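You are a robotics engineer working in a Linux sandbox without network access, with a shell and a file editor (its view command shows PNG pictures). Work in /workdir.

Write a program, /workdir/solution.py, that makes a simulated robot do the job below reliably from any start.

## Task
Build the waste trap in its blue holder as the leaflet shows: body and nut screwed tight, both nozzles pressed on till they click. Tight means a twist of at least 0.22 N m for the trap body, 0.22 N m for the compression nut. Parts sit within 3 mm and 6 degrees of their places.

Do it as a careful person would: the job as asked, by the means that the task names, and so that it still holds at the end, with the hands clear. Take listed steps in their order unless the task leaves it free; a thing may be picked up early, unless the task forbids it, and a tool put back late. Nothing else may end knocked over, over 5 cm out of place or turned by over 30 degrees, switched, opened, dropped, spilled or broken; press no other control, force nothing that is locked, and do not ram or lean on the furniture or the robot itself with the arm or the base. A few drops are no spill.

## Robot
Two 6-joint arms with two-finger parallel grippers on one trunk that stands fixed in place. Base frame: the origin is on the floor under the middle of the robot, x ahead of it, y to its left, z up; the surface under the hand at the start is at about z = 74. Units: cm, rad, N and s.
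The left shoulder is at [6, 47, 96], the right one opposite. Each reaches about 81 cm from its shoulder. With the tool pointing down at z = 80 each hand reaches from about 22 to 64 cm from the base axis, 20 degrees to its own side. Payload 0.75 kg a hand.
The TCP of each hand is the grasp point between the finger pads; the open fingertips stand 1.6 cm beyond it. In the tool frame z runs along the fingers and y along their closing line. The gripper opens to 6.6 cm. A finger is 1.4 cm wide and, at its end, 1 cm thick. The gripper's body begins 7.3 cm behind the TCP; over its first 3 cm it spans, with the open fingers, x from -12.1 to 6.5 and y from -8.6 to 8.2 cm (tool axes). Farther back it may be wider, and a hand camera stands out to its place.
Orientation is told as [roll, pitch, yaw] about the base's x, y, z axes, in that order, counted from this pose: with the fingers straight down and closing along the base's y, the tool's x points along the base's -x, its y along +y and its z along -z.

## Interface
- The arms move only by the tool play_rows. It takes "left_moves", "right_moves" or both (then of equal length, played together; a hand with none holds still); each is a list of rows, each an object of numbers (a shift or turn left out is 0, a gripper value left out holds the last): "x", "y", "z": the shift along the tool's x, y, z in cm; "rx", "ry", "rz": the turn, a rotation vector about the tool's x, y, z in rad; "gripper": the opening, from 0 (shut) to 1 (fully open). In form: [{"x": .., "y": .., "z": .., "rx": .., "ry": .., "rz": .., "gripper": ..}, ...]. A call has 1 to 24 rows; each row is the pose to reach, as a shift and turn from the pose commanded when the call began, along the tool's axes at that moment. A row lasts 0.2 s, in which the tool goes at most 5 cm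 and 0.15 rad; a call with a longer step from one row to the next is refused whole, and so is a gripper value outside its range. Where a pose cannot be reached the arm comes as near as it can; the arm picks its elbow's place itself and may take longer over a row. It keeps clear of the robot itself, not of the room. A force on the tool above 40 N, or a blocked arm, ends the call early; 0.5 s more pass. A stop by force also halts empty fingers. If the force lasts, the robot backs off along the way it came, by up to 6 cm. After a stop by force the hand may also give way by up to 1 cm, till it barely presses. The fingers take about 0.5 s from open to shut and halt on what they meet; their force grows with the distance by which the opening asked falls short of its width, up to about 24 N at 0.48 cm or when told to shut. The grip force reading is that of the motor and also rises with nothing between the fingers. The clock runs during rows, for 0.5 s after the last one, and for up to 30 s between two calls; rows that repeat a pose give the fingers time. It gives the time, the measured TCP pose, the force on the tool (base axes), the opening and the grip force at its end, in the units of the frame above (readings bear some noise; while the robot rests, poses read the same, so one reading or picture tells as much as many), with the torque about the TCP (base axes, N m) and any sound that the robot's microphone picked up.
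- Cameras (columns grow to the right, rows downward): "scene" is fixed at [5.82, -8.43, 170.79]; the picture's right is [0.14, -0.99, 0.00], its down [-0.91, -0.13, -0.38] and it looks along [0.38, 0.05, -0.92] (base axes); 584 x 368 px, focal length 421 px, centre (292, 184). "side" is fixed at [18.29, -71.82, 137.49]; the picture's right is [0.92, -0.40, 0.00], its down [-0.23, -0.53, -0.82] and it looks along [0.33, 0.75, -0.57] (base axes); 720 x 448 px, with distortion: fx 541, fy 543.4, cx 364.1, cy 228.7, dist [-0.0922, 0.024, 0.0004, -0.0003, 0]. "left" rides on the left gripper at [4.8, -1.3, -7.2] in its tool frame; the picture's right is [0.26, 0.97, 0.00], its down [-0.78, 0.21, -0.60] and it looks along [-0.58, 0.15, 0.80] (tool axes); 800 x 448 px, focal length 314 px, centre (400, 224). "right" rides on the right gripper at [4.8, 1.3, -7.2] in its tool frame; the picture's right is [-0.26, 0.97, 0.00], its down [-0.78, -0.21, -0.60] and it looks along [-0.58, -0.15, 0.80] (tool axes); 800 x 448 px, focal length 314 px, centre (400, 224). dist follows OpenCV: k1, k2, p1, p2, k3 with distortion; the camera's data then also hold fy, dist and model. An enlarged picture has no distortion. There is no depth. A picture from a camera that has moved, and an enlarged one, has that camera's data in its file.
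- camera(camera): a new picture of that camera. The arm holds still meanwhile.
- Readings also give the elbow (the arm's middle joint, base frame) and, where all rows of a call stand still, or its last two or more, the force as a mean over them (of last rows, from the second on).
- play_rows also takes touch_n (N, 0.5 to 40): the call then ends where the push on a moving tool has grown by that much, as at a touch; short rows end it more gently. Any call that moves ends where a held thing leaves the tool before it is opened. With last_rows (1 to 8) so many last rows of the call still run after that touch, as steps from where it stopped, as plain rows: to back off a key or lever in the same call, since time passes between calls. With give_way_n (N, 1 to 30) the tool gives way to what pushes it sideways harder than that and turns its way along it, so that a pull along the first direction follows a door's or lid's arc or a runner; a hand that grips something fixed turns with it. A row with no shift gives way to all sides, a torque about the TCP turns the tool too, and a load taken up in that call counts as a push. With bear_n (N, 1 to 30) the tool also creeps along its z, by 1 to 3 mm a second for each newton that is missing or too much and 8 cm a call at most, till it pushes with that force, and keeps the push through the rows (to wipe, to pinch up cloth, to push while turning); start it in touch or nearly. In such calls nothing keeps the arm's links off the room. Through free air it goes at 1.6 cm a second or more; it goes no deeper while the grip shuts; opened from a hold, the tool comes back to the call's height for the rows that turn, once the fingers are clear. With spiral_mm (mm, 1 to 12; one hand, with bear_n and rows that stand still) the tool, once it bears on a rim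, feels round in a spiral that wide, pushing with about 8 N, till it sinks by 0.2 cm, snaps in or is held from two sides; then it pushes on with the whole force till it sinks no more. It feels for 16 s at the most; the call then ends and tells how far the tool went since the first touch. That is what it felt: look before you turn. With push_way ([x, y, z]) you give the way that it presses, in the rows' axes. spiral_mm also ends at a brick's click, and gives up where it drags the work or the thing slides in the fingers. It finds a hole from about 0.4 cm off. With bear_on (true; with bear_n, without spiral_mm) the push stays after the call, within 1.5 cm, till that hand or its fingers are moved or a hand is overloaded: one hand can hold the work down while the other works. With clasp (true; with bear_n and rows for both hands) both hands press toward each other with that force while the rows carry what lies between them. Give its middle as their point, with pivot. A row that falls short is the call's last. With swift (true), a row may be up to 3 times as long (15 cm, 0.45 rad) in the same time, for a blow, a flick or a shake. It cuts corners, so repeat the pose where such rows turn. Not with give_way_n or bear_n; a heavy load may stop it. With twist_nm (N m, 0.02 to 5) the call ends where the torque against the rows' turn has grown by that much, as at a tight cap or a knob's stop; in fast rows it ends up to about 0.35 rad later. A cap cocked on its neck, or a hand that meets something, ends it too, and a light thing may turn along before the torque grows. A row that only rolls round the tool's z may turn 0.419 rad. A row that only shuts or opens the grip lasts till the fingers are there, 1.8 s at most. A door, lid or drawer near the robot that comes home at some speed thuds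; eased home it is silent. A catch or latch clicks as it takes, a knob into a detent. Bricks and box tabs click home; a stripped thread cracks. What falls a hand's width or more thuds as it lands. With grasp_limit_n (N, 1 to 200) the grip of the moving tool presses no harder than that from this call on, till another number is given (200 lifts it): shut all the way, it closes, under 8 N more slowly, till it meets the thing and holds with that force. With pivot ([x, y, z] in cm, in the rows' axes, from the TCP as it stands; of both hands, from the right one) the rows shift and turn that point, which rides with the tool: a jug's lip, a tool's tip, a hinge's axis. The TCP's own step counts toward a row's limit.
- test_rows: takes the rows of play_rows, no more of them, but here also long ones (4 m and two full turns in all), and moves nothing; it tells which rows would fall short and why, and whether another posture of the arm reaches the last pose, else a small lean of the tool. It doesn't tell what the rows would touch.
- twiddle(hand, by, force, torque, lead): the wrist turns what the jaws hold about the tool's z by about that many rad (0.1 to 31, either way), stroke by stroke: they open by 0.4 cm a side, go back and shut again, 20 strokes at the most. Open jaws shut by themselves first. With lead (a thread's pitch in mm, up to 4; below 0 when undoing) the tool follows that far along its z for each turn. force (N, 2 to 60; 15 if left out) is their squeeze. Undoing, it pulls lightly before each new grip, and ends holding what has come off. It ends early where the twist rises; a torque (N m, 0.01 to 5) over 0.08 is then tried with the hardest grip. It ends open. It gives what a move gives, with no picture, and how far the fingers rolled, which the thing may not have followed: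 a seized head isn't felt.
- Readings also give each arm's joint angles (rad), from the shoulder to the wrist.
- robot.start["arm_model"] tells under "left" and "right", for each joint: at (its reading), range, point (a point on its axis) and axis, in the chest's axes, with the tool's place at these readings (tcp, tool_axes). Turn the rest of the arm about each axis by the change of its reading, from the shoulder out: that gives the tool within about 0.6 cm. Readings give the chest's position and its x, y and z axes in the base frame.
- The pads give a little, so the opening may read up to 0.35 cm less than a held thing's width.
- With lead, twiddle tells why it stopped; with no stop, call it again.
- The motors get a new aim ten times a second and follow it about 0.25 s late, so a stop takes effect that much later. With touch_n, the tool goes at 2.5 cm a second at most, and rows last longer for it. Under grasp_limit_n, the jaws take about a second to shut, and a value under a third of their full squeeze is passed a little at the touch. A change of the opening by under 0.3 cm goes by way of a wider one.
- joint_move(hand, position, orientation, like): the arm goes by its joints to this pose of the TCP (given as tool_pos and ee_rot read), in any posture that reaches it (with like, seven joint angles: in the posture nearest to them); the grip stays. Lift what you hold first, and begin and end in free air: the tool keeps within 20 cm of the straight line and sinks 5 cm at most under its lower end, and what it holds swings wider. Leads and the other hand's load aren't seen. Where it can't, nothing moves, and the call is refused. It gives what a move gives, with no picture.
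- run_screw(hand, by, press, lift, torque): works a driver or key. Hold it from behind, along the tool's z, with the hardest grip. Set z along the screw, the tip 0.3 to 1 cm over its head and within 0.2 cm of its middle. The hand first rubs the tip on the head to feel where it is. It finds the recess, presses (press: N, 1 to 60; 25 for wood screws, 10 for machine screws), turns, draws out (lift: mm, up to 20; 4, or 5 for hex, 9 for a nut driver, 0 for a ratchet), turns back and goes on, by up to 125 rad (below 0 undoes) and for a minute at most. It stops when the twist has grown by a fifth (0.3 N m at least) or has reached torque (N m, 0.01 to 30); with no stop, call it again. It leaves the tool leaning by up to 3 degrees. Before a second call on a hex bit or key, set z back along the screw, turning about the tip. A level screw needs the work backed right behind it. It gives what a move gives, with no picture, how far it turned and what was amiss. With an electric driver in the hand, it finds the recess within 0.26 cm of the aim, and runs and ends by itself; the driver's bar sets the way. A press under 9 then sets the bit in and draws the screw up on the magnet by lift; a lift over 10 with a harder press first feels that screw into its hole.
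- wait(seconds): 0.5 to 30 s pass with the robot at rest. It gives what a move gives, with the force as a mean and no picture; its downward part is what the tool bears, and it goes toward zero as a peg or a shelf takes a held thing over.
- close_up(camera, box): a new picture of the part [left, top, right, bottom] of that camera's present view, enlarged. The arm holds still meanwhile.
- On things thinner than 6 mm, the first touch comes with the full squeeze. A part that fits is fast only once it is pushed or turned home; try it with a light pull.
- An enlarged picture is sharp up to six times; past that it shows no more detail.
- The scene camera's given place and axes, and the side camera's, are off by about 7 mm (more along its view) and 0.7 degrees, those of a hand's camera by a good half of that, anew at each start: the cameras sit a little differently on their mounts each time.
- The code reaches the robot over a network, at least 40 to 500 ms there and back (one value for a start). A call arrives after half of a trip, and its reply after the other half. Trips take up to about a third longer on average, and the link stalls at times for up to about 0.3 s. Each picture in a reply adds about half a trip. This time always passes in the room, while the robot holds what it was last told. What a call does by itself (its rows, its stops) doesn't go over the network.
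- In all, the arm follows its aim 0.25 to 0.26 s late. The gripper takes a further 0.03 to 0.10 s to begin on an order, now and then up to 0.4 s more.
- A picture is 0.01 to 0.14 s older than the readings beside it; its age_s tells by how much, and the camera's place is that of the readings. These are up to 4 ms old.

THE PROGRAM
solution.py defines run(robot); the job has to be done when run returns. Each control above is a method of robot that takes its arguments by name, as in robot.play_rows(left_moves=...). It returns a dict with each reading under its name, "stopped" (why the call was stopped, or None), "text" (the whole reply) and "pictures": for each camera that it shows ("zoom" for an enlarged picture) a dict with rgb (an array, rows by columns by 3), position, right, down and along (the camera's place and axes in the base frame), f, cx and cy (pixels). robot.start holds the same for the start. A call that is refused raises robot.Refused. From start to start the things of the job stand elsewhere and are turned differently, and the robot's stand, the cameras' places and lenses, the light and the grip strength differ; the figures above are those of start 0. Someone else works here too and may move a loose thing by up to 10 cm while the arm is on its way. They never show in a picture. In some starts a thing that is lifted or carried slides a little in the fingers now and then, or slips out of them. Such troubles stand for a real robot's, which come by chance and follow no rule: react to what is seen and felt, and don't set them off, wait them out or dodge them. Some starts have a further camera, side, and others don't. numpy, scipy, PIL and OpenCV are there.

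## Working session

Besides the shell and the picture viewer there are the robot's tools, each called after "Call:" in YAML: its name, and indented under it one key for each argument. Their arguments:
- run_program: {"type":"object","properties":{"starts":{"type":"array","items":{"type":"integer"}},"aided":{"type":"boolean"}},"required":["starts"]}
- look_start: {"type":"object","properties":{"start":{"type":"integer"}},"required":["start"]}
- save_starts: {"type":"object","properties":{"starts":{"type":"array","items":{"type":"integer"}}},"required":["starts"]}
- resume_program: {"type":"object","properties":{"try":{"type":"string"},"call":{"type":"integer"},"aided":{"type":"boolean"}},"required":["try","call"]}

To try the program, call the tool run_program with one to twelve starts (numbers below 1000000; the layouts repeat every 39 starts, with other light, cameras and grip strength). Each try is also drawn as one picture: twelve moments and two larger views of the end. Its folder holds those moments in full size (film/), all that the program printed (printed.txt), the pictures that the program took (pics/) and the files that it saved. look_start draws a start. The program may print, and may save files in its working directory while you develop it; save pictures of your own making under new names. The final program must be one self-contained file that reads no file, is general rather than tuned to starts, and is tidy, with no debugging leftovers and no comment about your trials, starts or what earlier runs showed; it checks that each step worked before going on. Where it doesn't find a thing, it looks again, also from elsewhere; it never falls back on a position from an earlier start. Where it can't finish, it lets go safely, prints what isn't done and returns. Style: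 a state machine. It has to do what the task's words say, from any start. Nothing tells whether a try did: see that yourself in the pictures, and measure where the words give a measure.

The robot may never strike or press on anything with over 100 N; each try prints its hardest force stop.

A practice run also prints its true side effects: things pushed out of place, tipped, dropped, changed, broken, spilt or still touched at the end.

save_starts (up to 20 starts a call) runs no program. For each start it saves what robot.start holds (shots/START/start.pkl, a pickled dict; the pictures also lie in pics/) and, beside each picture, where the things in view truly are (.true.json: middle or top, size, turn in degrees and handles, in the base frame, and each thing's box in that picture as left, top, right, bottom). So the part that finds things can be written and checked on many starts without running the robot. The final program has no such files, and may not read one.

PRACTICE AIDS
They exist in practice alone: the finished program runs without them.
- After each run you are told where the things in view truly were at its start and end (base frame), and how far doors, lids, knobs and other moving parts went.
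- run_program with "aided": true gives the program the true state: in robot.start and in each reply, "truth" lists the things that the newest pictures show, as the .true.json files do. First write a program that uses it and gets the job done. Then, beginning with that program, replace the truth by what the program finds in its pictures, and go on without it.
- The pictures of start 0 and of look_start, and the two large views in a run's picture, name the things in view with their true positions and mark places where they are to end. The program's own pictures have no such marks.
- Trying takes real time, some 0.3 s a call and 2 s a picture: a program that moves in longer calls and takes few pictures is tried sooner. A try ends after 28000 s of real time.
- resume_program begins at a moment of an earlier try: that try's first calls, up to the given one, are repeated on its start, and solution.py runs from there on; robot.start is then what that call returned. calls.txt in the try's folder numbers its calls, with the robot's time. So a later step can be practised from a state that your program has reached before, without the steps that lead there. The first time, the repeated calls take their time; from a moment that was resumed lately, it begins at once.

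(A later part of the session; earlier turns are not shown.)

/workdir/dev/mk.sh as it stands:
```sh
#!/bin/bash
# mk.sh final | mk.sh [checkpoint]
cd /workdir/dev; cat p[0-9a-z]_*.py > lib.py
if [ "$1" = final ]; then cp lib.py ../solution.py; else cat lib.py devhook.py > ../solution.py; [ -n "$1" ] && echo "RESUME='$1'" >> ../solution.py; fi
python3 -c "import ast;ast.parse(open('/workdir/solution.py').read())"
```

Call:
run_program:
  starts: [373,380,381,382]
  aided: true

```text
start 373: the program ran to its end; ended at 1057 s after 452 calls; force stops 0; side effects: none; picture: runs/049_start373/film.png
truly, at the start (base frame, cm): trap bottom middle [28.8, 6.6, 76.8], turned -74.0 degrees; crumb catcher middle [43.7, 20.7, 76.5], turned -111.0 degrees; large seal middle [53.5, 26.0, 75.8], turned -90.0 degrees; cone washer middle [59.0, 6.9, 74.6], turned -54.0 degrees; inlet pipe middle [33.9, -4.9, 79.7], turned 95.0 degrees; check valve middle [47.0, 10.3, 75.4], turned 64.0 degrees; check valve middle [27.8, -0.8, 75.4], turned -10.0 degrees; inlet washer middle [46.4, -2.0, 74.6], turned 63.0 degrees; trap body middle [38.5, 34.4, 77.9], turned 89.0 degrees; compression nut middle [50.8, -12.9, 75.1], turned -108.0 degrees; hose nozzle middle [27.2, 25.3, 76.2], turned 73.0 degrees; hose nozzle middle [26.4, -13.3, 76.2], turned 167.0 degrees; parts board middle [53.5, 11.0, 75.5], turned -90.0 degrees; cloth rail middle [34.9, -27.7, 74.7], turned -90.0 degrees; white jet middle [28.7, 44.4, 74.6], turned -90.0 degrees; hub nut middle [35.0, 45.0, 74.9], turned -90.0 degrees
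truly, at the end (base frame, cm): trap bottom middle [36.5, 11.1, 78.0], turned -30.0 degrees; crumb catcher middle [36.4, 11.0, 79.8], turned -127.0 degrees; large seal middle [36.6, 11.1, 79.5], turned -104.0 degrees; cone washer middle [36.5, 11.0, 87.6], turned -72.0 degrees; inlet pipe middle [36.5, 11.1, 89.5], turned 91.0 degrees; check valve middle [36.6, 6.3, 93.1], turned -39.0 degrees; check valve middle [36.4, 15.9, 93.1], turned 109.0 degrees; inlet washer middle [36.5, 11.1, 95.1], turned 92.0 degrees; trap body middle [36.5, 9.5, 83.6], turned -89.0 degrees; compression nut middle [36.5, 11.1, 87.3], turned 63.0 degrees; hose nozzle middle [36.4, 15.8, 94.5], turned -167.0 degrees; hose nozzle middle [36.5, 6.3, 94.5], turned 93.0 degrees; drip dish middle [33.5, -50.5, 75.8], turned -90.0 degrees; soap bottle middle [31.0, -68.0, 79.5], turned -90.0 degrees; cloth rail middle [34.9, -27.7, 74.7], turned -90.0 degrees; bamboo grid middle [46.0, -55.5, 74.4], turned -88.0 degrees
The trap is built.

start 380: the program ran to its end; ended at 1305 s after 606 calls; force stops 0; side effects: none; picture: runs/049_start380/film.png
truly, at the start (base frame, cm): trap bottom middle [40.1, 12.7, 76.8], turned 166.0 degrees; crumb catcher middle [51.7, 27.8, 76.5], turned -175.0 degrees; large seal middle [63.9, 17.0, 75.8], turned -90.0 degrees; cone washer middle [50.4, -12.8, 74.4], turned 146.0 degrees; inlet pipe middle [58.8, -18.4, 79.7], turned 102.0 degrees; check valve middle [43.8, -23.1, 75.4], turned -165.0 degrees; check valve middle [36.9, 2.8, 75.4], turned 127.0 degrees; inlet washer middle [52.8, 21.5, 74.6], turned -158.0 degrees; trap body middle [52.9, 12.1, 77.9], turned -145.0 degrees; compression nut middle [39.7, -10.5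, 75.1], turned -95.0 degrees; hose nozzle middle [54.6, -1.5, 76.2], turned -116.0 degrees; hose nozzle middle [43.6, -17.3, 76.2], turned 11.0 degrees; white jet middle [38.7, 34.4, 74.6], turned -90.0 degrees; hub nut middle [45.0, 35.0, 74.9], turned -90.0 degrees; white jet middle [38.7, 39.1, 74.6], turned -90.0 degrees; bearing washer middle [53.0, 35.8, 75.7], turned -90.0 degrees
truly, at the end (base frame, cm): trap bottom middle [46.5, 1.0, 78.0], turned 150.0 degrees; crumb catcher middle [46.4, 0.9, 79.8], turned 170.0 degrees; large seal middle [46.5, 0.9, 79.5], turned -91.0 degrees; cone washer middle [46.5, 1.1, 87.5], turned 159.0 degrees; inlet pipe middle [46.5, 1.0, 89.5], turned 91.0 degrees; check valve middle [46.6, -3.8, 93.1], turned -139.0 degrees; check valve middle [46.4, 5.8, 93.1], turned 130.0 degrees; inlet washer middle [46.5, 1.1, 95.1], turned -154.0 degrees; trap body middle [46.5, -0.6, 83.6], turned -90.0 degrees; compression nut middle [46.5, 1.0, 87.3], turned 109.0 degrees; hose nozzle middle [46.6, -3.7, 94.5], turned 93.0 degrees; hose nozzle middle [46.4, 5.7, 94.6], turned -50.0 degrees
The trap is built.

start 381: the program ran to its end; ended at 1527 s after 610 calls; force stops 0; side effects: none; picture: runs/049_start381/film.png
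truly, at the start (base frame, cm): trap bottom middle [62.9, 27.3, 76.8], turned -97.0 degrees; crumb catcher middle [43.1, 28.8, 76.5], turned 4.0 degrees; large seal middle [63.5, 16.0, 75.8], turned -90.0 degrees; cone washer middle [52.4, -14.0, 74.4], turned -137.0 degrees; inlet pipe middle [56.9, -20.4, 75.9], turned 3.0 degrees; check valve middle [37.4, -23.1, 75.4], turned 106.0 degrees; check valve middle [47.6, -6.7, 75.4], turned -29.0 degrees; inlet washer middle [44.5, 14.2, 74.6], turned 56.0 degrees; trap body middle [54.9, 10.2, 77.9], turned 86.0 degrees; compression nut middle [38.6, -10.6, 75.1], turned -147.0 degrees; hose nozzle middle [37.9, -18.2, 76.2], turned 157.0 degrees; hose nozzle middle [56.2, 0.9, 76.2], turned 162.0 degrees; white jet middle [38.7, 34.4, 74.6], turned -90.0 degrees; hub nut middle [45.0, 35.0, 74.9], turned -90.0 degrees; white jet middle [38.7, 39.1, 74.6], turned -90.0 degrees; cloth rail middle [44.9, -37.7, 74.7], turned -90.0 degrees
truly, at the end (base frame, cm): trap bottom middle [46.5, 1.0, 78.0], turned -150.0 degrees; crumb catcher middle [46.6, 0.9, 79.8], turned -14.0 degrees; large seal middle [46.6, 1.0, 79.5], turned -107.0 degrees; cone washer middle [46.5, 1.0, 87.5], turned -69.0 degrees; inlet pipe middle [46.5, 1.0, 89.5], turned 91.0 degrees; check valve middle [46.5, 5.8, 93.1], turned 39.0 degrees; check valve middle [46.6, -3.7, 93.1], turned -78.0 degrees; inlet washer middle [46.5, 1.0, 95.1], turned 85.0 degrees; trap body middle [46.4, -0.5, 83.6], turned -93.0 degrees; compression nut middle [46.5, 1.0, 87.3], turned -13.0 degrees; hose nozzle middle [46.6, -3.7, 94.6], turned 171.0 degrees; hose nozzle middle [46.5, 5.8, 94.5], turned 119.0 degrees
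The trap is built.

start 382: the program ran to its end; ended at 1003 s after 481 calls; force stops 0; side effects: none; picture: runs/049_start382/film.png
truly, at the start (base frame, cm): trap bottom middle [48.8, 8.4, 76.8], turned -29.0 degrees; crumb catcher middle [31.9, 23.7, 76.5], turned -165.0 degrees; large seal middle [58.5, 31.0, 75.8], turned -90.0 degrees; cone washer middle [48.7, -0.5, 74.4], turned -32.0 degrees; inlet pipe middle [60.8, 1.5, 80.5], turned 2.0 degrees; check valve middle [34.2, -2.6, 75.4], turned -164.0 degrees; check valve middle [34.0, -11.8, 75.4], turned 23.0 degrees; inlet washer middle [41.9, 26.5, 74.6], turned -130.0 degrees; trap body middle [43.3, 38.2, 77.9], turned 139.0 degrees; compression nut middle [34.1, 3.7, 75.1], turned 16.0 degrees; hose nozzle middle [60.7, -9.4, 76.2], turned 86.0 degrees; hose nozzle middle [41.5, 0.0, 76.2], turned -58.0 degrees; parts board middle [58.5, 16.0, 75.5], turned -90.0 degrees; cloth rail middle [39.9, -22.7, 74.7], turned -90.0 degrees; white jet middle [33.7, 49.4, 74.6], turned -90.0 degrees; hub nut middle [40.0, 50.0, 74.9], turned -90.0 degrees
truly, at the end (base frame, cm): trap bottom middle [41.5, 16.0, 78.0], turned -30.0 degrees; crumb catcher middle [41.5, 16.0, 79.8], turned -165.0 degrees; large seal middle [41.4, 16.0, 79.5], turned -122.0 degrees; cone washer middle [41.5, 16.0, 87.6], turned -47.0 degrees; inlet pipe middle [41.5, 15.9, 89.5], turned -91.0 degrees; check valve middle [41.5, 11.1, 93.1], turned -161.0 degrees; check valve middle [41.6, 20.7, 93.1], turned 21.0 degrees; inlet washer middle [41.5, 16.0, 95.1], turned -145.0 degrees; trap body middle [41.5, 14.4, 83.6], turned -90.0 degrees; compression nut middle [41.5, 16.0, 87.3], turned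 -142.0 degrees; hose nozzle middle [41.5, 20.7, 94.5], turned 177.0 degrees; hose nozzle middle [41.4, 11.2, 94.6], turned -59.0 degrees
The trap is built.
```

```bash
cd /workdir/dev; bash mk.sh final; mkdir -p bak/k; cp p[0-9a-z]_*.py ../solution.py devhook.py bak/k/; diff bak/j/solution.py ../solution.py; python3 -m pyflakes ../solution.py 2>&1 | head
```

```text
980c980
<         self.fitted_at = self.q
---
>         self.fitted_at = self.home = self.q
984d983
<         self.home = self.joints(pose((24, np.sign(self.linkage.shoulder[1]) * 45, 106), DOWN))
1112c1111
<         """Goes through joint readings by the direct way of the joints, starting and ending gently."""
---
>         """Goes through joint readings by the direct way of the joints, gently at both ends and slowly with a load."""
1117c1116,1117
<         rows = np.maximum(np.linalg.norm(steps[:, :3], axis=1) / 3.8, np.linalg.norm(steps[:, 3:], axis=1) / 0.115)
---
>         pace = 1.9 if self.held else 3.8
>         rows = np.maximum(np.linalg.norm(steps[:, :3], axis=1) / pace, np.linalg.norm(steps[:, 3:], axis=1) / 0.115)
1385a1386,1397
> def parkings(arm, eye):
>     """Joint readings off the bench, ahead of the shoulder or swung in. The first hide least of it from the eye."""
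>     shoulder, rays, rated = arm.linkage.shoulder, unit(spread_points((26, -35), (66, 40), 3.0) - eye), []
>     for turn in (0.0, 1.5):
>         R = rot_z(-np.sign(shoulder[1]) * turn)
>         q = arm.joints(pose(shoulder + R @ (18, -2 * np.sign(shoulder[1]), 10), R @ DOWN))
>         points = np.vstack([carry(arm.true(q), hand_points(OPEN)[0]), forearm(arm, q)])
>         hidden = (np.linalg.norm(np.cross(points[:, None] - eye, rays), axis=2) < 3).any(axis=0)
>         rated.append((hidden.mean() + 0.05 * turn, q))
>     return [q for _, q in sorted(rated, key=lambda option: option[0])]
> 
> 
1403c1415
<     """Joint readings that lead to goal with as much room as may be, or None: up, across, and down."""
---
>     """Joint readings that lead to goal with enough room, or None: up, across, and down. A load is kept low."""
1405,1406c1417,1420
<     for wanted in (2.5, 1.5, 0.8):
<         for i, j in sorted(itertools.product(range(len(up)), range(len(down))), key=sum):
---
>     levels = [[arm.true(q)[2, 3] if arm.held else 0.0 for q, _ in steps] for steps in (up, down)]
>     ways = sorted((i + j + max(a, b), i, j) for (i, a), (j, b) in itertools.product(*map(enumerate, levels)))
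>     for wanted in (1.8, 1.4, 0.8) if arm.held else (2.5, 1.5, 0.8):
>         for _, i, j in ways:
1420a1435,1436
> # The rings that are pinched at least this high above their foot, so that the fingertips stay off their seat's rim.
> HIGH_GRIPS = {"cone": 1.18, "washer": 1.32}
1443a1460,1461
>         elif abs(pitch) < 0.8:
>             height = max(height, HIGH_GRIPS.get(name, 0.0) - back)
1956a1975
>             arm.home = parkings(arm, room.scene.T[:3, 3])[self.setbacks // 4 % 2]
2006c2025
<         """Comes down on the part, looking twice on the way, and lifts it."""
---
>         """Comes down on the part, looking twice on the way, and lifts it unless it is well inside its seat."""
2026c2045
<         if self.entered(part):
---
>         if self.entered(part) and self.height() < self.step.entry - 0.25:
python3.13: No module named pyflakes
```

Call:
run_program:
  starts: [383,384,385,386,387,388,389,390,391,392,393,394]

```text
start 383: the program ran to its end; ended at 1040 s after 472 calls; force stops 0; side effects: none; picture: runs/050_start383/film.png
truly, at the start (base frame, cm): trap bottom middle [29.8, 2.9, 76.8], turned 53.0 degrees; crumb catcher middle [31.2, 16.4, 76.5], turned 122.0 degrees; large seal middle [55.1, 4.8, 75.8], turned -91.0 degrees; cone washer middle [59.5, -4.4, 75.0], turned 11.0 degrees; inlet pipe middle [48.1, -25.2, 79.7], turned 24.0 degrees; check valve middle [27.1, -21.8, 75.4], turned -37.0 degrees; check valve middle [45.7, 0.4, 75.4], turned -137.0 degrees; inlet washer middle [58.0, -27.9, 75.4], turned 4.0 degrees; trap body middle [40.3, 10.0, 77.9], turned -106.0 degrees; compression nut middle [28.4, -10.7, 75.1], turned 111.0 degrees; hose nozzle middle [46.0, -5.3, 76.2], turned -125.0 degrees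; hose nozzle middle [43.8, -34.2, 76.2], turned -123.0 degrees; hub nut middle [35.0, 25.0, 74.9], turned -90.0 degrees; white jet middle [28.7, 24.4, 74.6], turned -90.0 degrees; bearing washer middle [43.0, 25.8, 75.7], turned -90.0 degrees; white jet middle [28.7, 29.1, 74.6], turned -90.0 degrees
truly, at the end (base frame, cm): trap bottom middle [36.5, -9.0, 78.0], turned 89.0 degrees; large seal middle [36.5, -9.0, 79.5], turned -122.0 degrees; cone washer middle [36.5, -9.1, 87.5], turned -60.0 degrees; inlet pipe middle [36.4, -9.1, 89.5], turned 90.0 degrees; check valve middle [36.5, -4.3, 93.1], turned -111.0 degrees; check valve middle [36.5, -13.9, 93.1], turned -141.0 degrees; inlet washer middle [36.4, -9.1, 95.1], turned 34.0 degrees; trap body middle [36.4, -10.6, 83.6], turned -91.0 degrees; compression nut middle [36.5, -9.0, 87.3], turned -17.0 degrees; hose nozzle middle [36.4, -13.8, 94.5], turned -37.0 degrees; hose nozzle middle [36.4, -4.3, 94.6], turned -79.0 degrees; orange jet middle [28.7, 38.5, 74.8], turned -90.0 degrees; orange jet middle [28.7, 33.8, 74.8], turned -90.0 degrees; drain valve middle [35.0, 37.0, 75.1], turned -90.0 degrees; cloth rail middle [34.9, -47.7, 74.7], turned -90.0 degrees; white jet middle [28.7, 29.1, 74.6], turned -90.0 degrees
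The trap is built.

start 384: the program ran to its end; ended at 1025 s after 493 calls; force stops 0; side effects: none; picture: runs/050_start384/film.png
truly, at the start (base frame, cm): trap bottom middle [32.0, 5.8, 76.8], turned 167.0 degrees; crumb catcher middle [41.4, 15.5, 76.5], turned -178.0 degrees; large seal middle [53.5, 6.0, 75.8], turned -90.0 degrees; cone washer middle [59.8, -4.6, 74.4], turned 159.0 degrees; inlet pipe middle [43.5, -14.2, 79.7], turned 10.0 degrees; check valve middle [30.4, -23.7, 75.4], turned -9.0 degrees; check valve middle [28.5, -12.6, 75.4], turned -53.0 degrees; inlet washer middle [55.4, -27.5, 75.4], turned -179.0 degrees; trap body middle [40.1, 6.2, 77.9], turned -91.0 degrees; compression nut middle [28.5, -6.3, 75.1], turned 98.0 degrees; hose nozzle middle [39.4, -23.5, 76.2], turned 168.0 degrees; hose nozzle middle [38.4, -33.1, 76.2], turned 153.0 degrees; parts board middle [53.5, -9.0, 75.5], turned -90.0 degrees; cloth rail middle [34.9, -47.7, 74.7], turned -90.0 degrees; white jet middle [28.7, 24.4, 74.6], turned -90.0 degrees; hub nut middle [35.0, 25.0, 74.9], turned -90.0 degrees
truly, at the end (base frame, cm): trap bottom middle [36.5, -9.0, 78.0], turned 90.0 degrees; crumb catcher middle [36.6, -8.9, 79.8], turned 153.0 degrees; large seal middle [36.5, -9.0, 79.5], turned -107.0 degrees; cone washer middle [36.6, -9.0, 87.5], turned 155.0 degrees; inlet pipe middle [36.5, -9.0, 89.5], turned 90.0 degrees; check valve middle [36.6, -13.8, 93.1], turned -26.0 degrees; check valve middle [36.6, -4.2, 93.1], turned -109.0 degrees; inlet washer middle [36.6, -9.0, 95.1], turned -150.0 degrees; trap body middle [36.5, -10.5, 83.6], turned -90.0 degrees; compression nut middle [36.5, -9.0, 87.3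], turned -107.0 degrees; hose nozzle middle [36.5, -13.7, 94.5], turned 165.0 degrees; hose nozzle middle [36.5, -4.3, 94.6], turned -163.0 degrees; orange jet middle [28.7, 38.5, 74.8], turned -90.0 degrees; orange jet middle [28.7, 33.8, 74.8], turned -90.0 degrees; drain valve middle [35.0, 37.0, 75.1], turned -90.0 degrees; cloth rail middle [34.9, -47.7, 74.7], turned -90.0 degrees
The trap is built.

start 385: the program ran to its end; ended at 1352 s after 639 calls; force stops 0; side effects: none; picture: runs/050_start385/film.png
truly, at the start (base frame, cm): trap bottom middle [37.9, 2.8, 76.8], turned 85.0 degrees; crumb catcher middle [37.5, 25.7, 76.5], turned -146.0 degrees; large seal middle [63.9, 27.5, 75.8], turned -93.0 degrees; cone washer middle [59.5, 17.3, 75.2], turned -92.0 degrees; inlet pipe middle [65.4, 5.9, 80.5], turned -115.0 degrees; check valve middle [37.2, -7.0, 75.4], turned 41.0 degrees; check valve middle [44.7, -20.4, 75.4], turned -165.0 degrees; inlet washer middle [49.2, 25.6, 74.6], turned -118.0 degrees; trap body middle [47.6, 14.7, 77.9], turned 83.0 degrees; compression nut middle [37.9, 13.8, 75.1], turned -139.0 degrees; hose nozzle middle [60.6, -15.5, 76.2], turned 104.0 degrees; hose nozzle middle [52.5, -9.6, 76.2], turned -77.0 degrees; hub nut middle [45.0, 35.0, 74.9], turned -90.0 degrees; white jet middle [38.7, 34.4, 74.6], turned -90.0 degrees; bearing washer middle [53.0, 35.8, 75.7], turned -90.0 degrees; white jet middle [38.7, 39.1, 74.6], turned -90.0 degrees
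truly, at the end (base frame, cm): trap bottom middle [46.5, 1.0, 78.0], turned 90.0 degrees; crumb catcher middle [46.4, 1.1, 79.8], turned -160.0 degrees; large seal middle [46.5, 1.0, 79.5], turned -126.0 degrees; cone washer middle [46.5, 1.0, 87.5], turned -42.0 degrees; inlet pipe middle [46.5, 1.0, 89.5], turned 91.0 degrees; check valve middle [46.3, 5.7, 93.1], turned 13.0 degrees; check valve middle [46.5, -3.8, 93.1], turned -127.0 degrees; inlet washer middle [46.4, 1.0, 95.1], turned 104.0 degrees; trap body middle [46.4, -0.6, 83.6], turned -92.0 degrees; compression nut middle [46.5, 0.9, 87.3], turned 58.0 degrees; hose nozzle middle [46.5, -3.8, 94.6], turned 133.0 degrees; hose nozzle middle [46.3, 5.7, 94.6], turned -120.0 degrees; orange jet middle [38.7, 43.8, 74.8], turned -90.0 degrees; orange jet middle [38.7, 48.5, 74.8], turned -90.0 degrees; white jet middle [38.7, 39.1, 74.6], turned -90.0 degrees; white jet middle [38.7, 34.4, 74.6], turned -90.0 degrees
Setback: the fingers haven't got the cone as they should
Setback: the fingers haven't got the cone as they should
Setback: the washer has left the fingers
The trap is built.

start 386: the program ran to its end; ended at 1094 s after 487 calls; force stops 0; side effects: none; picture: runs/050_start386/film.png
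truly, at the start (base frame, cm): trap bottom middle [33.6, 5.0, 76.8], turned -15.0 degrees; crumb catcher middle [43.3, 25.9, 76.5], turned -9.0 degrees; large seal middle [58.5, 21.0, 75.8], turned -90.0 degrees; cone washer middle [64.4, 12.1, 74.4], turned 78.0 degrees; inlet pipe middle [50.1, 11.4, 79.7], turned 2.0 degrees; check valve middle [46.5, -8.2, 75.4], turned 109.0 degrees; check valve middle [36.2, -14.8, 75.4], turned -127.0 degrees; inlet washer middle [44.8, 32.5, 74.6], turned 68.0 degrees; trap body middle [36.7, 16.9, 77.9], turned 178.0 degrees; compression nut middle [49.9, -1.0, 75.1], turned -160.0 degrees; hose nozzle middle [33.6, -6.6, 76.2], turned 68.0 degrees; hose nozzle middle [48.8, -19.2, 76.2], turned -102.0 degrees; cloth rail middle [39.9, -32.7, 74.7], turned -90.0 degrees; parts board middle [58.5, 6.0, 75.5], turned -90.0 degrees; white jet middle [33.7, 39.4, 74.6], turned -90.0 degrees; hub nut middle [40.0, 40.0, 74.9], turned -90.0 degrees
truly, at the end (base frame, cm): trap bottom middle [41.5, 6.0, 78.0], turned 29.0 degrees; crumb catcher middle [41.6, 6.1, 79.8], turned -23.0 degrees; large seal middle [41.6, 6.0, 79.5], turned 162.0 degrees; cone washer middle [41.6, 6.0, 87.6], turned 63.0 degrees; inlet pipe middle [41.5, 6.0, 89.5], turned -91.0 degrees; check valve middle [41.6, 10.7, 93.1], turned 70.0 degrees; check valve middle [41.4, 1.1, 93.1], turned -110.0 degrees; inlet washer middle [41.5, 6.0, 95.1], turned 53.0 degrees; trap body middle [41.5, 4.4, 83.6], turned -89.0 degrees; compression nut middle [41.5, 6.0, 87.3], turned -33.0 degrees; hose nozzle middle [41.4, 1.2, 94.5], turned 96.0 degrees; hose nozzle middle [41.6, 10.7, 94.6], turned -57.0 degrees; orange jet middle [33.7, 48.8, 74.8],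 turned -90.0 degrees; white jet middle [33.7, 44.1, 74.6], turned -90.0 degrees; white jet middle [33.7, 39.4, 74.6], turned -90.0 degrees; orange jet middle [33.7, 53.5, 74.8], turned -90.0 degrees
The trap is built.

start 387: the program ran to its end; ended at 972 s after 461 calls; force stops 0; side effects: none; picture: runs/050_start387/film.png
truly, at the start (base frame, cm): trap bottom middle [34.6, 17.4, 76.8], turned 175.0 degrees; crumb catcher middle [45.9, 32.3, 76.5], turned -96.0 degrees; large seal middle [58.5, 21.0, 75.8], turned -90.0 degrees; cone washer middle [57.8, 6.2, 75.2], turned -113.0 degrees; inlet pipe middle [61.1, -4.3, 80.5], turned 8.0 degrees; check valve middle [51.1, -18.0, 75.4], turned -167.0 degrees; check valve middle [51.2, -3.4, 75.4], turned -105.0 degrees; inlet washer middle [31.3, -0.7, 74.6], turned -102.0 degrees; trap body middle [48.3, 16.7, 77.9], turned 51.0 degrees; compression nut middle [43.0, -15.2, 75.1], turned -71.0 degrees; hose nozzle middle [31.3, 7.1, 76.2], turned 88.0 degrees; hose nozzle middle [56.5, -17.8, 76.2], turned -24.0 degrees; white jet middle [33.7, 39.4, 74.6], turned -90.0 degrees; hub nut middle [40.0, 40.0, 74.9], turned -90.0 degrees; bearing washer middle [48.0, 40.8, 75.7], turned -90.0 degrees; cloth rail middle [39.9, -32.7, 74.7], turned -90.0 degrees
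truly, at the end (base frame, cm): trap bottom middle [41.5, 6.0, 78.0], turned 150.0 degrees; crumb catcher middle [41.4, 6.0, 79.8], turned -112.0 degrees; large seal middle [41.5, 6.0, 79.5], turned -106.0 degrees; cone washer middle [41.5, 6.0, 87.6], turned -127.0 degrees; inlet pipe middle [41.5, 6.0, 89.5], turned 91.0 degrees; check valve middle [41.6, 1.2, 93.1], turned -132.0 degrees; check valve middle [41.5, 10.8, 93.1], turned -89.0 degrees; inlet washer middle [41.5, 6.0, 95.1], turned -86.0 degrees; trap body middle [41.5, 4.5, 83.6], turned -90.0 degrees; compression nut middle [41.5, 6.0, 87.3], turned 89.0 degrees; hose nozzle middle [41.4, 10.8, 94.5], turned 89.0 degrees; hose nozzle middle [41.5, 1.3, 94.5], turned 5.0 degrees; white jet middle [33.7, 44.1, 74.6], turned -90.0 degrees; orange jet middle [33.7, 48.8, 74.8], turned -90.0 degrees; white jet middle [33.7, 39.4, 74.6], turned -90.0 degrees; orange jet middle [33.7, 53.5, 74.8], turned -90.0 degrees
The trap is built.

start 388: the program ran to its end; ended at 1029 s after 457 calls; force stops 0; side effects: none; picture: runs/050_start388/film.png
truly, at the start (base frame, cm): trap bottom middle [45.3, 5.6, 76.8], turned -79.0 degrees; crumb catcher middle [57.7, 18.8, 76.5], turned -72.0 degrees; large seal middle [59.7, 8.4, 75.8], turned -90.0 degrees; cone washer middle [38.3, -19.9, 74.4], turned -86.0 degrees; inlet pipe middle [53.0, -13.5, 79.7], turned 89.0 degrees; check valve middle [29.2, -34.8, 75.4], turned -35.0 degrees; check valve middle [32.3, -25.3, 75.4], turned 39.0 degrees; inlet washer middle [56.2, -34.7, 74.6], turned 56.0 degrees; trap body middle [37.8, 16.7, 77.9], turned 168.0 degrees; compression nut middle [33.0, -4.9, 75.1], turned -78.0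 degrees; hose nozzle middle [47.6, -28.2, 76.2], turned -77.0 degrees; hose nozzle middle [39.0, -34.5, 76.2], turned -143.0 degrees; cloth rail middle [39.9, -47.7, 74.7], turned -90.0 degrees; caddy frame middle [55.5, -51.0, 77.0], turned -93.0 degrees; white jet middle [33.7, 24.4, 74.6], turned -90.0 degrees; hub nut middle [40.0, 25.0, 74.9], turned -90.0 degrees
truly, at the end (base frame, cm): trap bottom middle [41.5, -9.0, 78.0], turned -91.0 degrees; crumb catcher middle [41.6, -9.0, 79.8], turned -98.0 degrees; large seal middle [41.5, -9.0, 79.5], turned -120.0 degrees; cone washer middle [41.5, -9.0, 87.6], turned -88.0 degrees; inlet pipe middle [41.5, -8.9, 89.5], turned 91.0 degrees; check valve middle [41.6, -13.7, 93.1], turned -88.0 degrees; check valve middle [41.4, -4.1, 93.1], turned 94.0 degrees; inlet washer middle [41.5, -8.9, 95.1], turned 86.0 degrees; trap body middle [41.5, -10.5, 83.6], turned -90.0 degrees; compression nut middle [41.5, -9.0, 87.3], turned -25.0 degrees; hose nozzle middle [41.6, -13.7, 94.5], turned -35.0 degrees; hose nozzle middle [41.4, -4.2, 94.6], turned -97.0 degrees; orange jet middle [33.7, 38.5, 74.8], turned -90.0 degrees; orange jet middle [33.7, 33.8, 74.8], turned -90.0 degrees; drain valve middle [40.0, 37.0, 75.1], turned -90.0 degrees; white jet middle [33.7, 29.1, 74.6], turned -90.0 degrees
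The trap is built.

start 389: the program ran to its end; ended at 1021 s after 439 calls; force stops 0; side effects: none; picture: runs/050_start389/film.png
truly, at the start (base frame, cm): trap bottom middle [35.2, -12.0, 76.8], turned -114.0 degrees; crumb catcher middle [36.9, 26.5, 76.5], turned 87.0 degrees; large seal middle [57.1, 18.9, 75.8], turned -90.0 degrees; cone washer middle [33.8, 11.6, 74.4], turned 167.0 degrees; inlet pipe middle [53.7, -19.5, 76.2], turned 161.0 degrees; check valve middle [43.7, -10.4, 75.4], turned 85.0 degrees; check valve middle [40.1, -24.5, 75.4], turned -71.0 degrees; inlet washer middle [50.6, -17.6, 74.6], turned -167.0 degrees; trap body middle [45.8, 26.1, 77.9], turned -147.0 degrees; compression nut middle [30.8, -3.6, 75.1], turned 175.0 degrees; hose nozzle middle [32.1, 5.2, 76.2], turned 2.0 degrees; hose nozzle middle [49.2, -9.0, 76.2], turned 68.0 degrees; cloth rail middle [39.9, -37.7, 74.7], turned -90.0 degrees; caddy frame middle [55.5, -41.0, 77.0], turned -93.0 degrees; white jet middle [33.7, 34.4, 74.6], turned -90.0 degrees; parts board middle [57.1, 3.9, 75.5], turned -90.0 degrees
truly, at the end (base frame, cm): trap bottom middle [41.5, 1.0, 78.0], turned -90.0 degrees; crumb catcher middle [41.4, 1.1, 79.8], turned 56.0 degrees; large seal middle [41.5, 1.0, 79.5], turned -106.0 degrees; cone washer middle [41.6, 1.0, 87.6], turned 163.0 degrees; inlet pipe middle [41.6, 1.1, 89.5], turned -90.0 degrees; check valve middle [41.6, -3.7, 93.1], turned 91.0 degrees; check valve middle [41.6, 5.9, 93.1], turned 53.0 degrees; inlet washer middle [41.6, 1.1, 95.1], turned -154.0 degrees; trap body middle [41.5, -0.5, 83.6], turned -89.0 degrees; compression nut middle [41.5, 1.0, 87.3], turned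 -30.0 degrees; hose nozzle middle [41.5, 5.9, 94.5], turned 18.0 degrees; hose nozzle middle [41.6, -3.7, 94.5], turned 127.0 degrees; orange jet middle [33.7, 43.8, 74.8], turned -90.0 degrees; orange jet middle [33.7, 48.5, 74.8], turned -90.0 degrees; white jet middle [33.7, 39.1, 74.6], turned -90.0 degrees; white jet middle [33.7, 34.4, 74.6], turned -90.0 degrees
The trap is built.

start 390: the program ran to its end; ended at 1105 s after 509 calls; force stops 0; side effects: none; picture: runs/050_start390/film.png
truly, at the start (base frame, cm): trap bottom middle [49.5, -4.0, 76.8], turned -172.0 degrees; crumb catcher middle [35.6, 22.6, 76.5], turned 2.0 degrees; large seal middle [58.5, 11.0, 75.8], turned -90.0 degrees; cone washer middle [62.0, 19.9, 74.4], turned 166.0 degrees; inlet pipe middle [49.1, -19.0, 75.9], turned 82.0 degrees; check valve middle [50.7, -10.4, 75.4], turned 53.0 degrees; check valve middle [38.7, -14.2, 74.8], turned -107.0 degrees; inlet washer middle [43.8, -27.9, 74.6], turned -88.0 degrees; trap body middle [38.4, 12.8, 77.9], turned 165.0 degrees; compression nut middle [33.2, 2.5, 75.1], turned -124.0 degrees; hose nozzle middle [47.5, 5.7, 76.2], turned 93.0 degrees; hose nozzle middle [36.1, -16.6, 76.2], turned 133.0 degrees; white jet middle [33.7, 29.4, 74.6], turned -90.0 degrees; hub nut middle [40.0, 30.0, 74.9], turned -90.0 degrees; bearing washer middle [48.0, 30.8, 75.7], turned -90.0 degrees; white jet middle [33.7, 34.1, 74.6], turned -90.0 degrees
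truly, at the end (base frame, cm): trap bottom middle [41.5, -4.0, 78.0], turned -150.0 degrees; crumb catcher middle [41.6, -4.0, 79.8], turned -14.0 degrees; large seal middle [41.5, -4.0, 79.5], turned -120.0 degrees; cone washer middle [41.5, -4.0, 87.6], turned 135.0 degrees; inlet pipe middle [41.5, -4.0, 89.5], turned -89.0 degrees; check valve middle [41.4, 0.8, 93.1], turned 25.0 degrees; check valve middle [41.6, -8.7, 93.1], turned -81.0 degrees; inlet washer middle [41.5, -4.0, 95.1], turned -74.0 degrees; trap body middle [41.6, -5.5, 83.6], turned -89.0 degrees; compression nut middle [41.5, -4.0, 87.3], turned -86.0 degrees; hose nozzle middle [41.6, -8.7, 94.5], turned 27.0 degrees; hose nozzle middle [41.4, 0.8, 94.6], turned 164.0 degrees; orange jet middle [33.7, 43.5, 74.8], turned -90.0 degrees; orange jet middle [33.7, 38.8, 74.8], turned -90.0 degrees; white jet middle [33.7, 34.1, 74.6], turned -90.0 degrees; drain valve middle [40.0, 42.0, 75.1], turned -90.0 degrees
The trap is built.

start 391: the program ran to its end; ended at 1001 s after 434 calls; force stops 0; side effects: none; picture: runs/050_start391/film.png
truly, at the start (base frame, cm): trap bottom middle [33.1, 22.4, 76.8], turned 54.0 degrees; crumb catcher middle [35.5, 13.6, 76.5], turned 151.0 degrees; large seal middle [53.8, 20.0, 75.8], turned -92.0 degrees; cone washer middle [57.6, 7.1, 75.1], turned -74.0 degrees; inlet pipe middle [56.3, -8.3, 80.5], turned 102.0 degrees; check valve middle [62.0, -19.5, 75.4], turned -99.0 degrees; check valve middle [45.0, -9.6, 75.4], turned -78.0 degrees; inlet washer middle [42.4, 14.9, 74.6], turned -69.0 degrees; trap body middle [28.6, 4.0, 77.9], turned 42.0 degrees; compression nut middle [36.7, -17.3, 75.1], turned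 74.0 degrees; hose nozzle middle [55.1, -20.7, 76.2], turned 85.0 degrees; hose nozzle middle [32.2, -24.6, 76.2], turned -152.0 degrees; parts board middle [53.4, 5.0, 75.5], turned -92.0 degrees; hub nut middle [35.0, 35.0, 74.9], turned -90.0 degrees; white jet middle [28.7, 34.4, 74.6], turned -90.0 degrees; bearing washer middle [43.0, 35.8, 75.7], turned -90.0 degrees
truly, at the end (base frame, cm): trap bottom middle [36.5, 1.0, 78.0], turned 30.0 degrees; crumb catcher middle [36.5, 0.9, 79.8], turned 132.0 degrees; large seal middle [36.5, 0.9, 79.5], turned -150.0 degrees; cone washer middle [36.6, 1.0, 87.6], turned -67.0 degrees; inlet pipe middle [36.6, 1.0, 89.5], turned 91.0 degrees; check valve middle [36.5, 5.8, 93.1], turned -63.0 degrees; check valve middle [36.7, -3.8, 93.1], turned -108.0 degrees; inlet washer middle [36.6, 1.0, 95.1], turned -142.0 degrees; trap body middle [36.6, -0.6, 83.6], turned -88.0 degrees; compression nut middle [36.5, 1.0, 87.3], turned -94.0 degrees; hose nozzle middle [36.4, 5.7, 94.6], turned 117.0 degrees; hose nozzle middle [36.6, -3.8, 94.5], turned -138.0 degrees; orange jet middle [28.7, 43.8, 74.8], turned -90.0 degrees; orange jet middle [28.7, 48.5, 74.8], turned -90.0 degrees; white jet middle [28.7, 39.1, 74.6], turned -90.0 degrees; drain valve middle [35.0, 47.0, 75.1], turned -90.0 degrees
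The trap is built.

start 392: the program ran to its end; ended at 1189 s after 518 calls; force stops 0; side effects: none; picture: runs/050_start392/film.png
truly, at the start (base frame, cm): trap bottom middle [34.1, 14.0, 76.8], turned 10.0 degrees; crumb catcher middle [44.2, 15.7, 76.5], turned -27.0 degrees; large seal middle [58.5, 6.0, 75.8], turned -90.0 degrees; cone washer middle [50.8, -5.8, 74.4], turned 82.0 degrees; inlet pipe middle [48.1, -16.1, 79.7], turned 170.0 degrees; check valve middle [33.3, -8.1, 75.4], turned 124.0 degrees; check valve middle [33.1, -0.5, 75.4], turned 132.0 degrees; inlet washer middle [36.2, -22.1, 74.6], turned 16.0 degrees; trap body middle [46.0, 6.8, 77.9], turned -19.0 degrees; compression nut middle [53.4, -34.0, 75.1], turned 16.0 degrees; hose nozzle middle [35.2, 4.9, 76.2], turned -33.0 degrees; hose nozzle middle [40.4, -33.4, 76.2], turned 91.0 degrees; white jet middle [33.7, 24.4, 74.6], turned -90.0 degrees; parts board middle [58.5, -9.0, 75.5], turned -90.0 degrees; cloth rail middle [39.9, -47.7, 74.7], turned -90.0 degrees; hub nut middle [40.0, 25.0, 74.9], turned -90.0 degrees
truly, at the end (base frame, cm): trap bottom middle [41.5, -8.9, 78.0], turned -90.0 degrees; crumb catcher middle [41.5, -8.9, 79.8], turned -11.0 degrees; large seal middle [41.5, -9.0, 79.5], turned -120.0 degrees; cone washer middle [41.5, -8.9, 87.6], turned -147.0 degrees; inlet pipe middle [41.5, -8.9, 89.5], turned 90.0 degrees; check valve middle [41.5, -13.8, 93.1], turned -120.0 degrees; check valve middle [41.5, -4.2, 93.1], turned 161.0 degrees; inlet washer middle [41.5, -8.9, 95.1], turned 46.0 degrees; trap body middle [41.5, -10.5, 83.6], turned -90.0 degrees; compression nut middle [41.5, -8.9, 87.3], turned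 71.0 degrees; hose nozzle middle [41.5, -13.7, 94.5], turned -52.0 degrees; hose nozzle middle [41.5, -4.2, 94.6], turned 133.0 degrees; orange jet middle [33.7, 38.5, 74.8], turned -90.0 degrees; orange jet middle [33.7, 33.8, 74.8], turned -90.0 degrees; drain valve middle [40.0, 37.0, 75.1], turned -90.0 degrees; white jet middle [33.7, 29.1, 74.6], turned -90.0 degrees
The trap is built.

start 393: the program ran to its end; ended at 1169 s after 542 calls; force stops 0; side effects: none; picture: runs/050_start393/film.png
truly, at the start (base frame, cm): trap bottom middle [33.7, -4.9, 76.8], turned -118.0 degrees; crumb catcher middle [46.5, 5.5, 76.5], turned 73.0 degrees; large seal middle [58.5, 6.0, 75.8], turned -90.0 degrees; cone washer middle [65.0, -11.6, 74.4], turned -104.0 degrees; inlet pipe middle [60.2, -27.2, 80.5], turned 32.0 degrees; check valve middle [52.5, 4.0, 75.4], turned -174.0 degrees; check valve middle [49.7, -9.4, 75.4], turned 55.0 degrees; inlet washer middle [33.7, 3.8, 74.6], turned 84.0 degrees; trap body middle [35.6, 12.1, 77.9], turned -160.0 degrees; compression nut middle [34.1, -23.3, 75.1], turned -146.0 degrees; hose nozzle middle [46.6, -31.0, 76.2], turned 16.0 degrees; hose nozzle middle [43.2, -22.4, 76.2], turned -22.0 degrees; white jet middle [33.7, 24.4, 74.6], turned -90.0 degrees; hub nut middle [40.0, 25.0, 74.9], turned -90.0 degrees; bearing washer middle [48.0, 25.8, 75.7], turned -90.0 degrees; parts board middle [58.5, -9.0, 75.5], turned -90.0 degrees
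truly, at the end (base frame, cm): trap bottom middle [41.5, -9.0, 78.0], turned 30.0 degrees; crumb catcher middle [41.5, -9.0, 79.8], turned 59.0 degrees; large seal middle [41.5, -8.9, 79.5], turned -122.0 degrees; cone washer middle [41.5, -9.0, 87.6], turned -28.0 degrees; inlet pipe middle [41.5, -8.9, 89.5], turned 89.0 degrees; check valve middle [41.5, -4.1, 93.1], turned 172.0 degrees; check valve middle [41.4, -13.7, 93.1], turned -8.0 degrees; inlet washer middle [41.4, -8.9, 95.1], turned 39.0 degrees; trap body middle [41.5, -10.5, 83.6], turned -89.0 degrees; compression nut middle [41.5, -9.0, 87.3], turned 57.0 degrees; hose nozzle middle [41.5, -4.2, 94.6], turned 46.0 degrees; hose nozzle middle [41.4, -13.7, 94.5], turned -23.0 degrees; orange jet middle [33.7, 38.5, 74.8], turned -90.0 degrees; orange jet middle [33.7, 33.8, 74.8], turned -90.0 degrees; drain valve middle [40.0, 37.0, 75.1], turned -90.0 degrees; white jet middle [33.7, 29.1, 74.6], turned -90.0 degrees
Setback: the bottom doesn't show between the fingers
Setback: the bottom isn't at its place
The trap is built.

start 394: the program ran to its end; ended at 1087 s after 519 calls; force stops 0; side effects: none; picture: runs/050_start394/film.png
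truly, at the start (base frame, cm): trap bottom middle [28.7, 22.4, 76.8], turned -89.0 degrees; crumb catcher middle [31.7, -9.1, 76.5], turned 65.0 degrees; large seal middle [53.5, 16.0, 75.8], turned -90.0 degrees; cone washer middle [56.5, 2.6, 75.2], turned -55.0 degrees; inlet pipe middle [56.3, -13.3, 80.5], turned -70.0 degrees; check valve middle [39.5, -7.9, 75.4], turned 115.0 degrees; check valve middle [33.6, -16.6, 75.4], turned -157.0 degrees; inlet washer middle [50.2, 27.8, 74.6], turned 133.0 degrees; trap body middle [40.3, 21.3, 77.9], turned -133.0 degrees; compression nut middle [44.7, 7.6, 75.1], turned -54.0 degrees; hose nozzle middle [28.1, 9.7, 76.2], turned -40.0 degrees; hose nozzle middle [30.8, -24.0, 76.2], turned -4.0 degrees; white jet middle [28.7, 34.4, 74.6], turned -90.0 degrees; hub nut middle [35.0, 35.0, 74.9], turned -90.0 degrees; parts board middle [53.5, 1.0, 75.5], turned -90.0 degrees; bearing washer middle [43.0, 35.8, 75.7], turned -90.0 degrees
truly, at the end (base frame, cm): trap bottom middle [36.5, 1.0, 78.0], turned -30.0 degrees; crumb catcher middle [36.7, 1.0, 79.8], turned 63.0 degrees; large seal middle [36.6, 1.1, 79.5], turned -121.0 degrees; cone washer middle [36.6, 1.0, 87.6], turned -77.0 degrees; inlet pipe middle [36.5, 1.0, 89.5], turned -89.0 degrees; check valve middle [36.6, -3.8, 93.1], turned 89.0 degrees; check valve middle [36.5, 5.8, 93.1], turned -165.0 degrees; inlet washer middle [36.6, 1.0, 95.1], turned 72.0 degrees; trap body middle [36.6, -0.5, 83.6], turned -90.0 degrees; compression nut middle [36.5, 1.0, 87.3], turned -105.0 degrees; hose nozzle middle [36.5, -3.7, 94.5], turned 18.0 degrees; hose nozzle middle [36.5, 5.8, 94.5], turned -47.0 degrees; orange jet middle [28.7, 43.8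, 74.8], turned -90.0 degrees; orange jet middle [28.7, 48.5, 74.8], turned -90.0 degrees; white jet middle [28.7, 39.1, 74.6], turned -90.0 degrees; drain valve middle [35.0, 47.0, 75.1], turned -90.0 degrees
Setback: the fingers don't get round the nut
Setback: the nozzle isn't home yet
The trap is built.
```

```bash
cd /workdir; cmp solution.py dev/bak/k/solution.py && echo same; wc solution.py; ls runs | tail -15; ls runs/050_start383 runs/050_start383/film; cat runs/050_start383/printed.txt
```

```text
same
  2219  13717 111071 solution.py
049_start380
049_start381
049_start382
050_start383
050_start384
050_start385
050_start386
050_start387
050_start388
050_start389
050_start390
050_start391
050_start392
050_start393
050_start394
runs/050_start383:
calls.txt
film
film.png
pics
printed.txt
solution.py

runs/050_start383/film:
00_0s.png
01_52s.png
02_81s.png
03_123s.png
04_176s.png
05_232s.png
06_338s.png
07_429s.png
08_597s.png
09_819s.png
10_910s.png
11_1040s.png
The trap is built.
```

```bash
cd /workdir; for s in 385 393 394; do echo "== $s"; cat runs/050_start$s/printed.txt; done
```

```text
== 385
Setback: the fingers haven't got the cone as they should
Setback: the fingers haven't got the cone as they should
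Setback: the washer has left the fingers
The trap is built.
== 393
Setback: the bottom doesn't show between the fingers
Setback: the bottom isn't at its place
The trap is built.
== 394
Setback: the fingers don't get round the nut
Setback: the nozzle isn't home yet
The trap is built.
```

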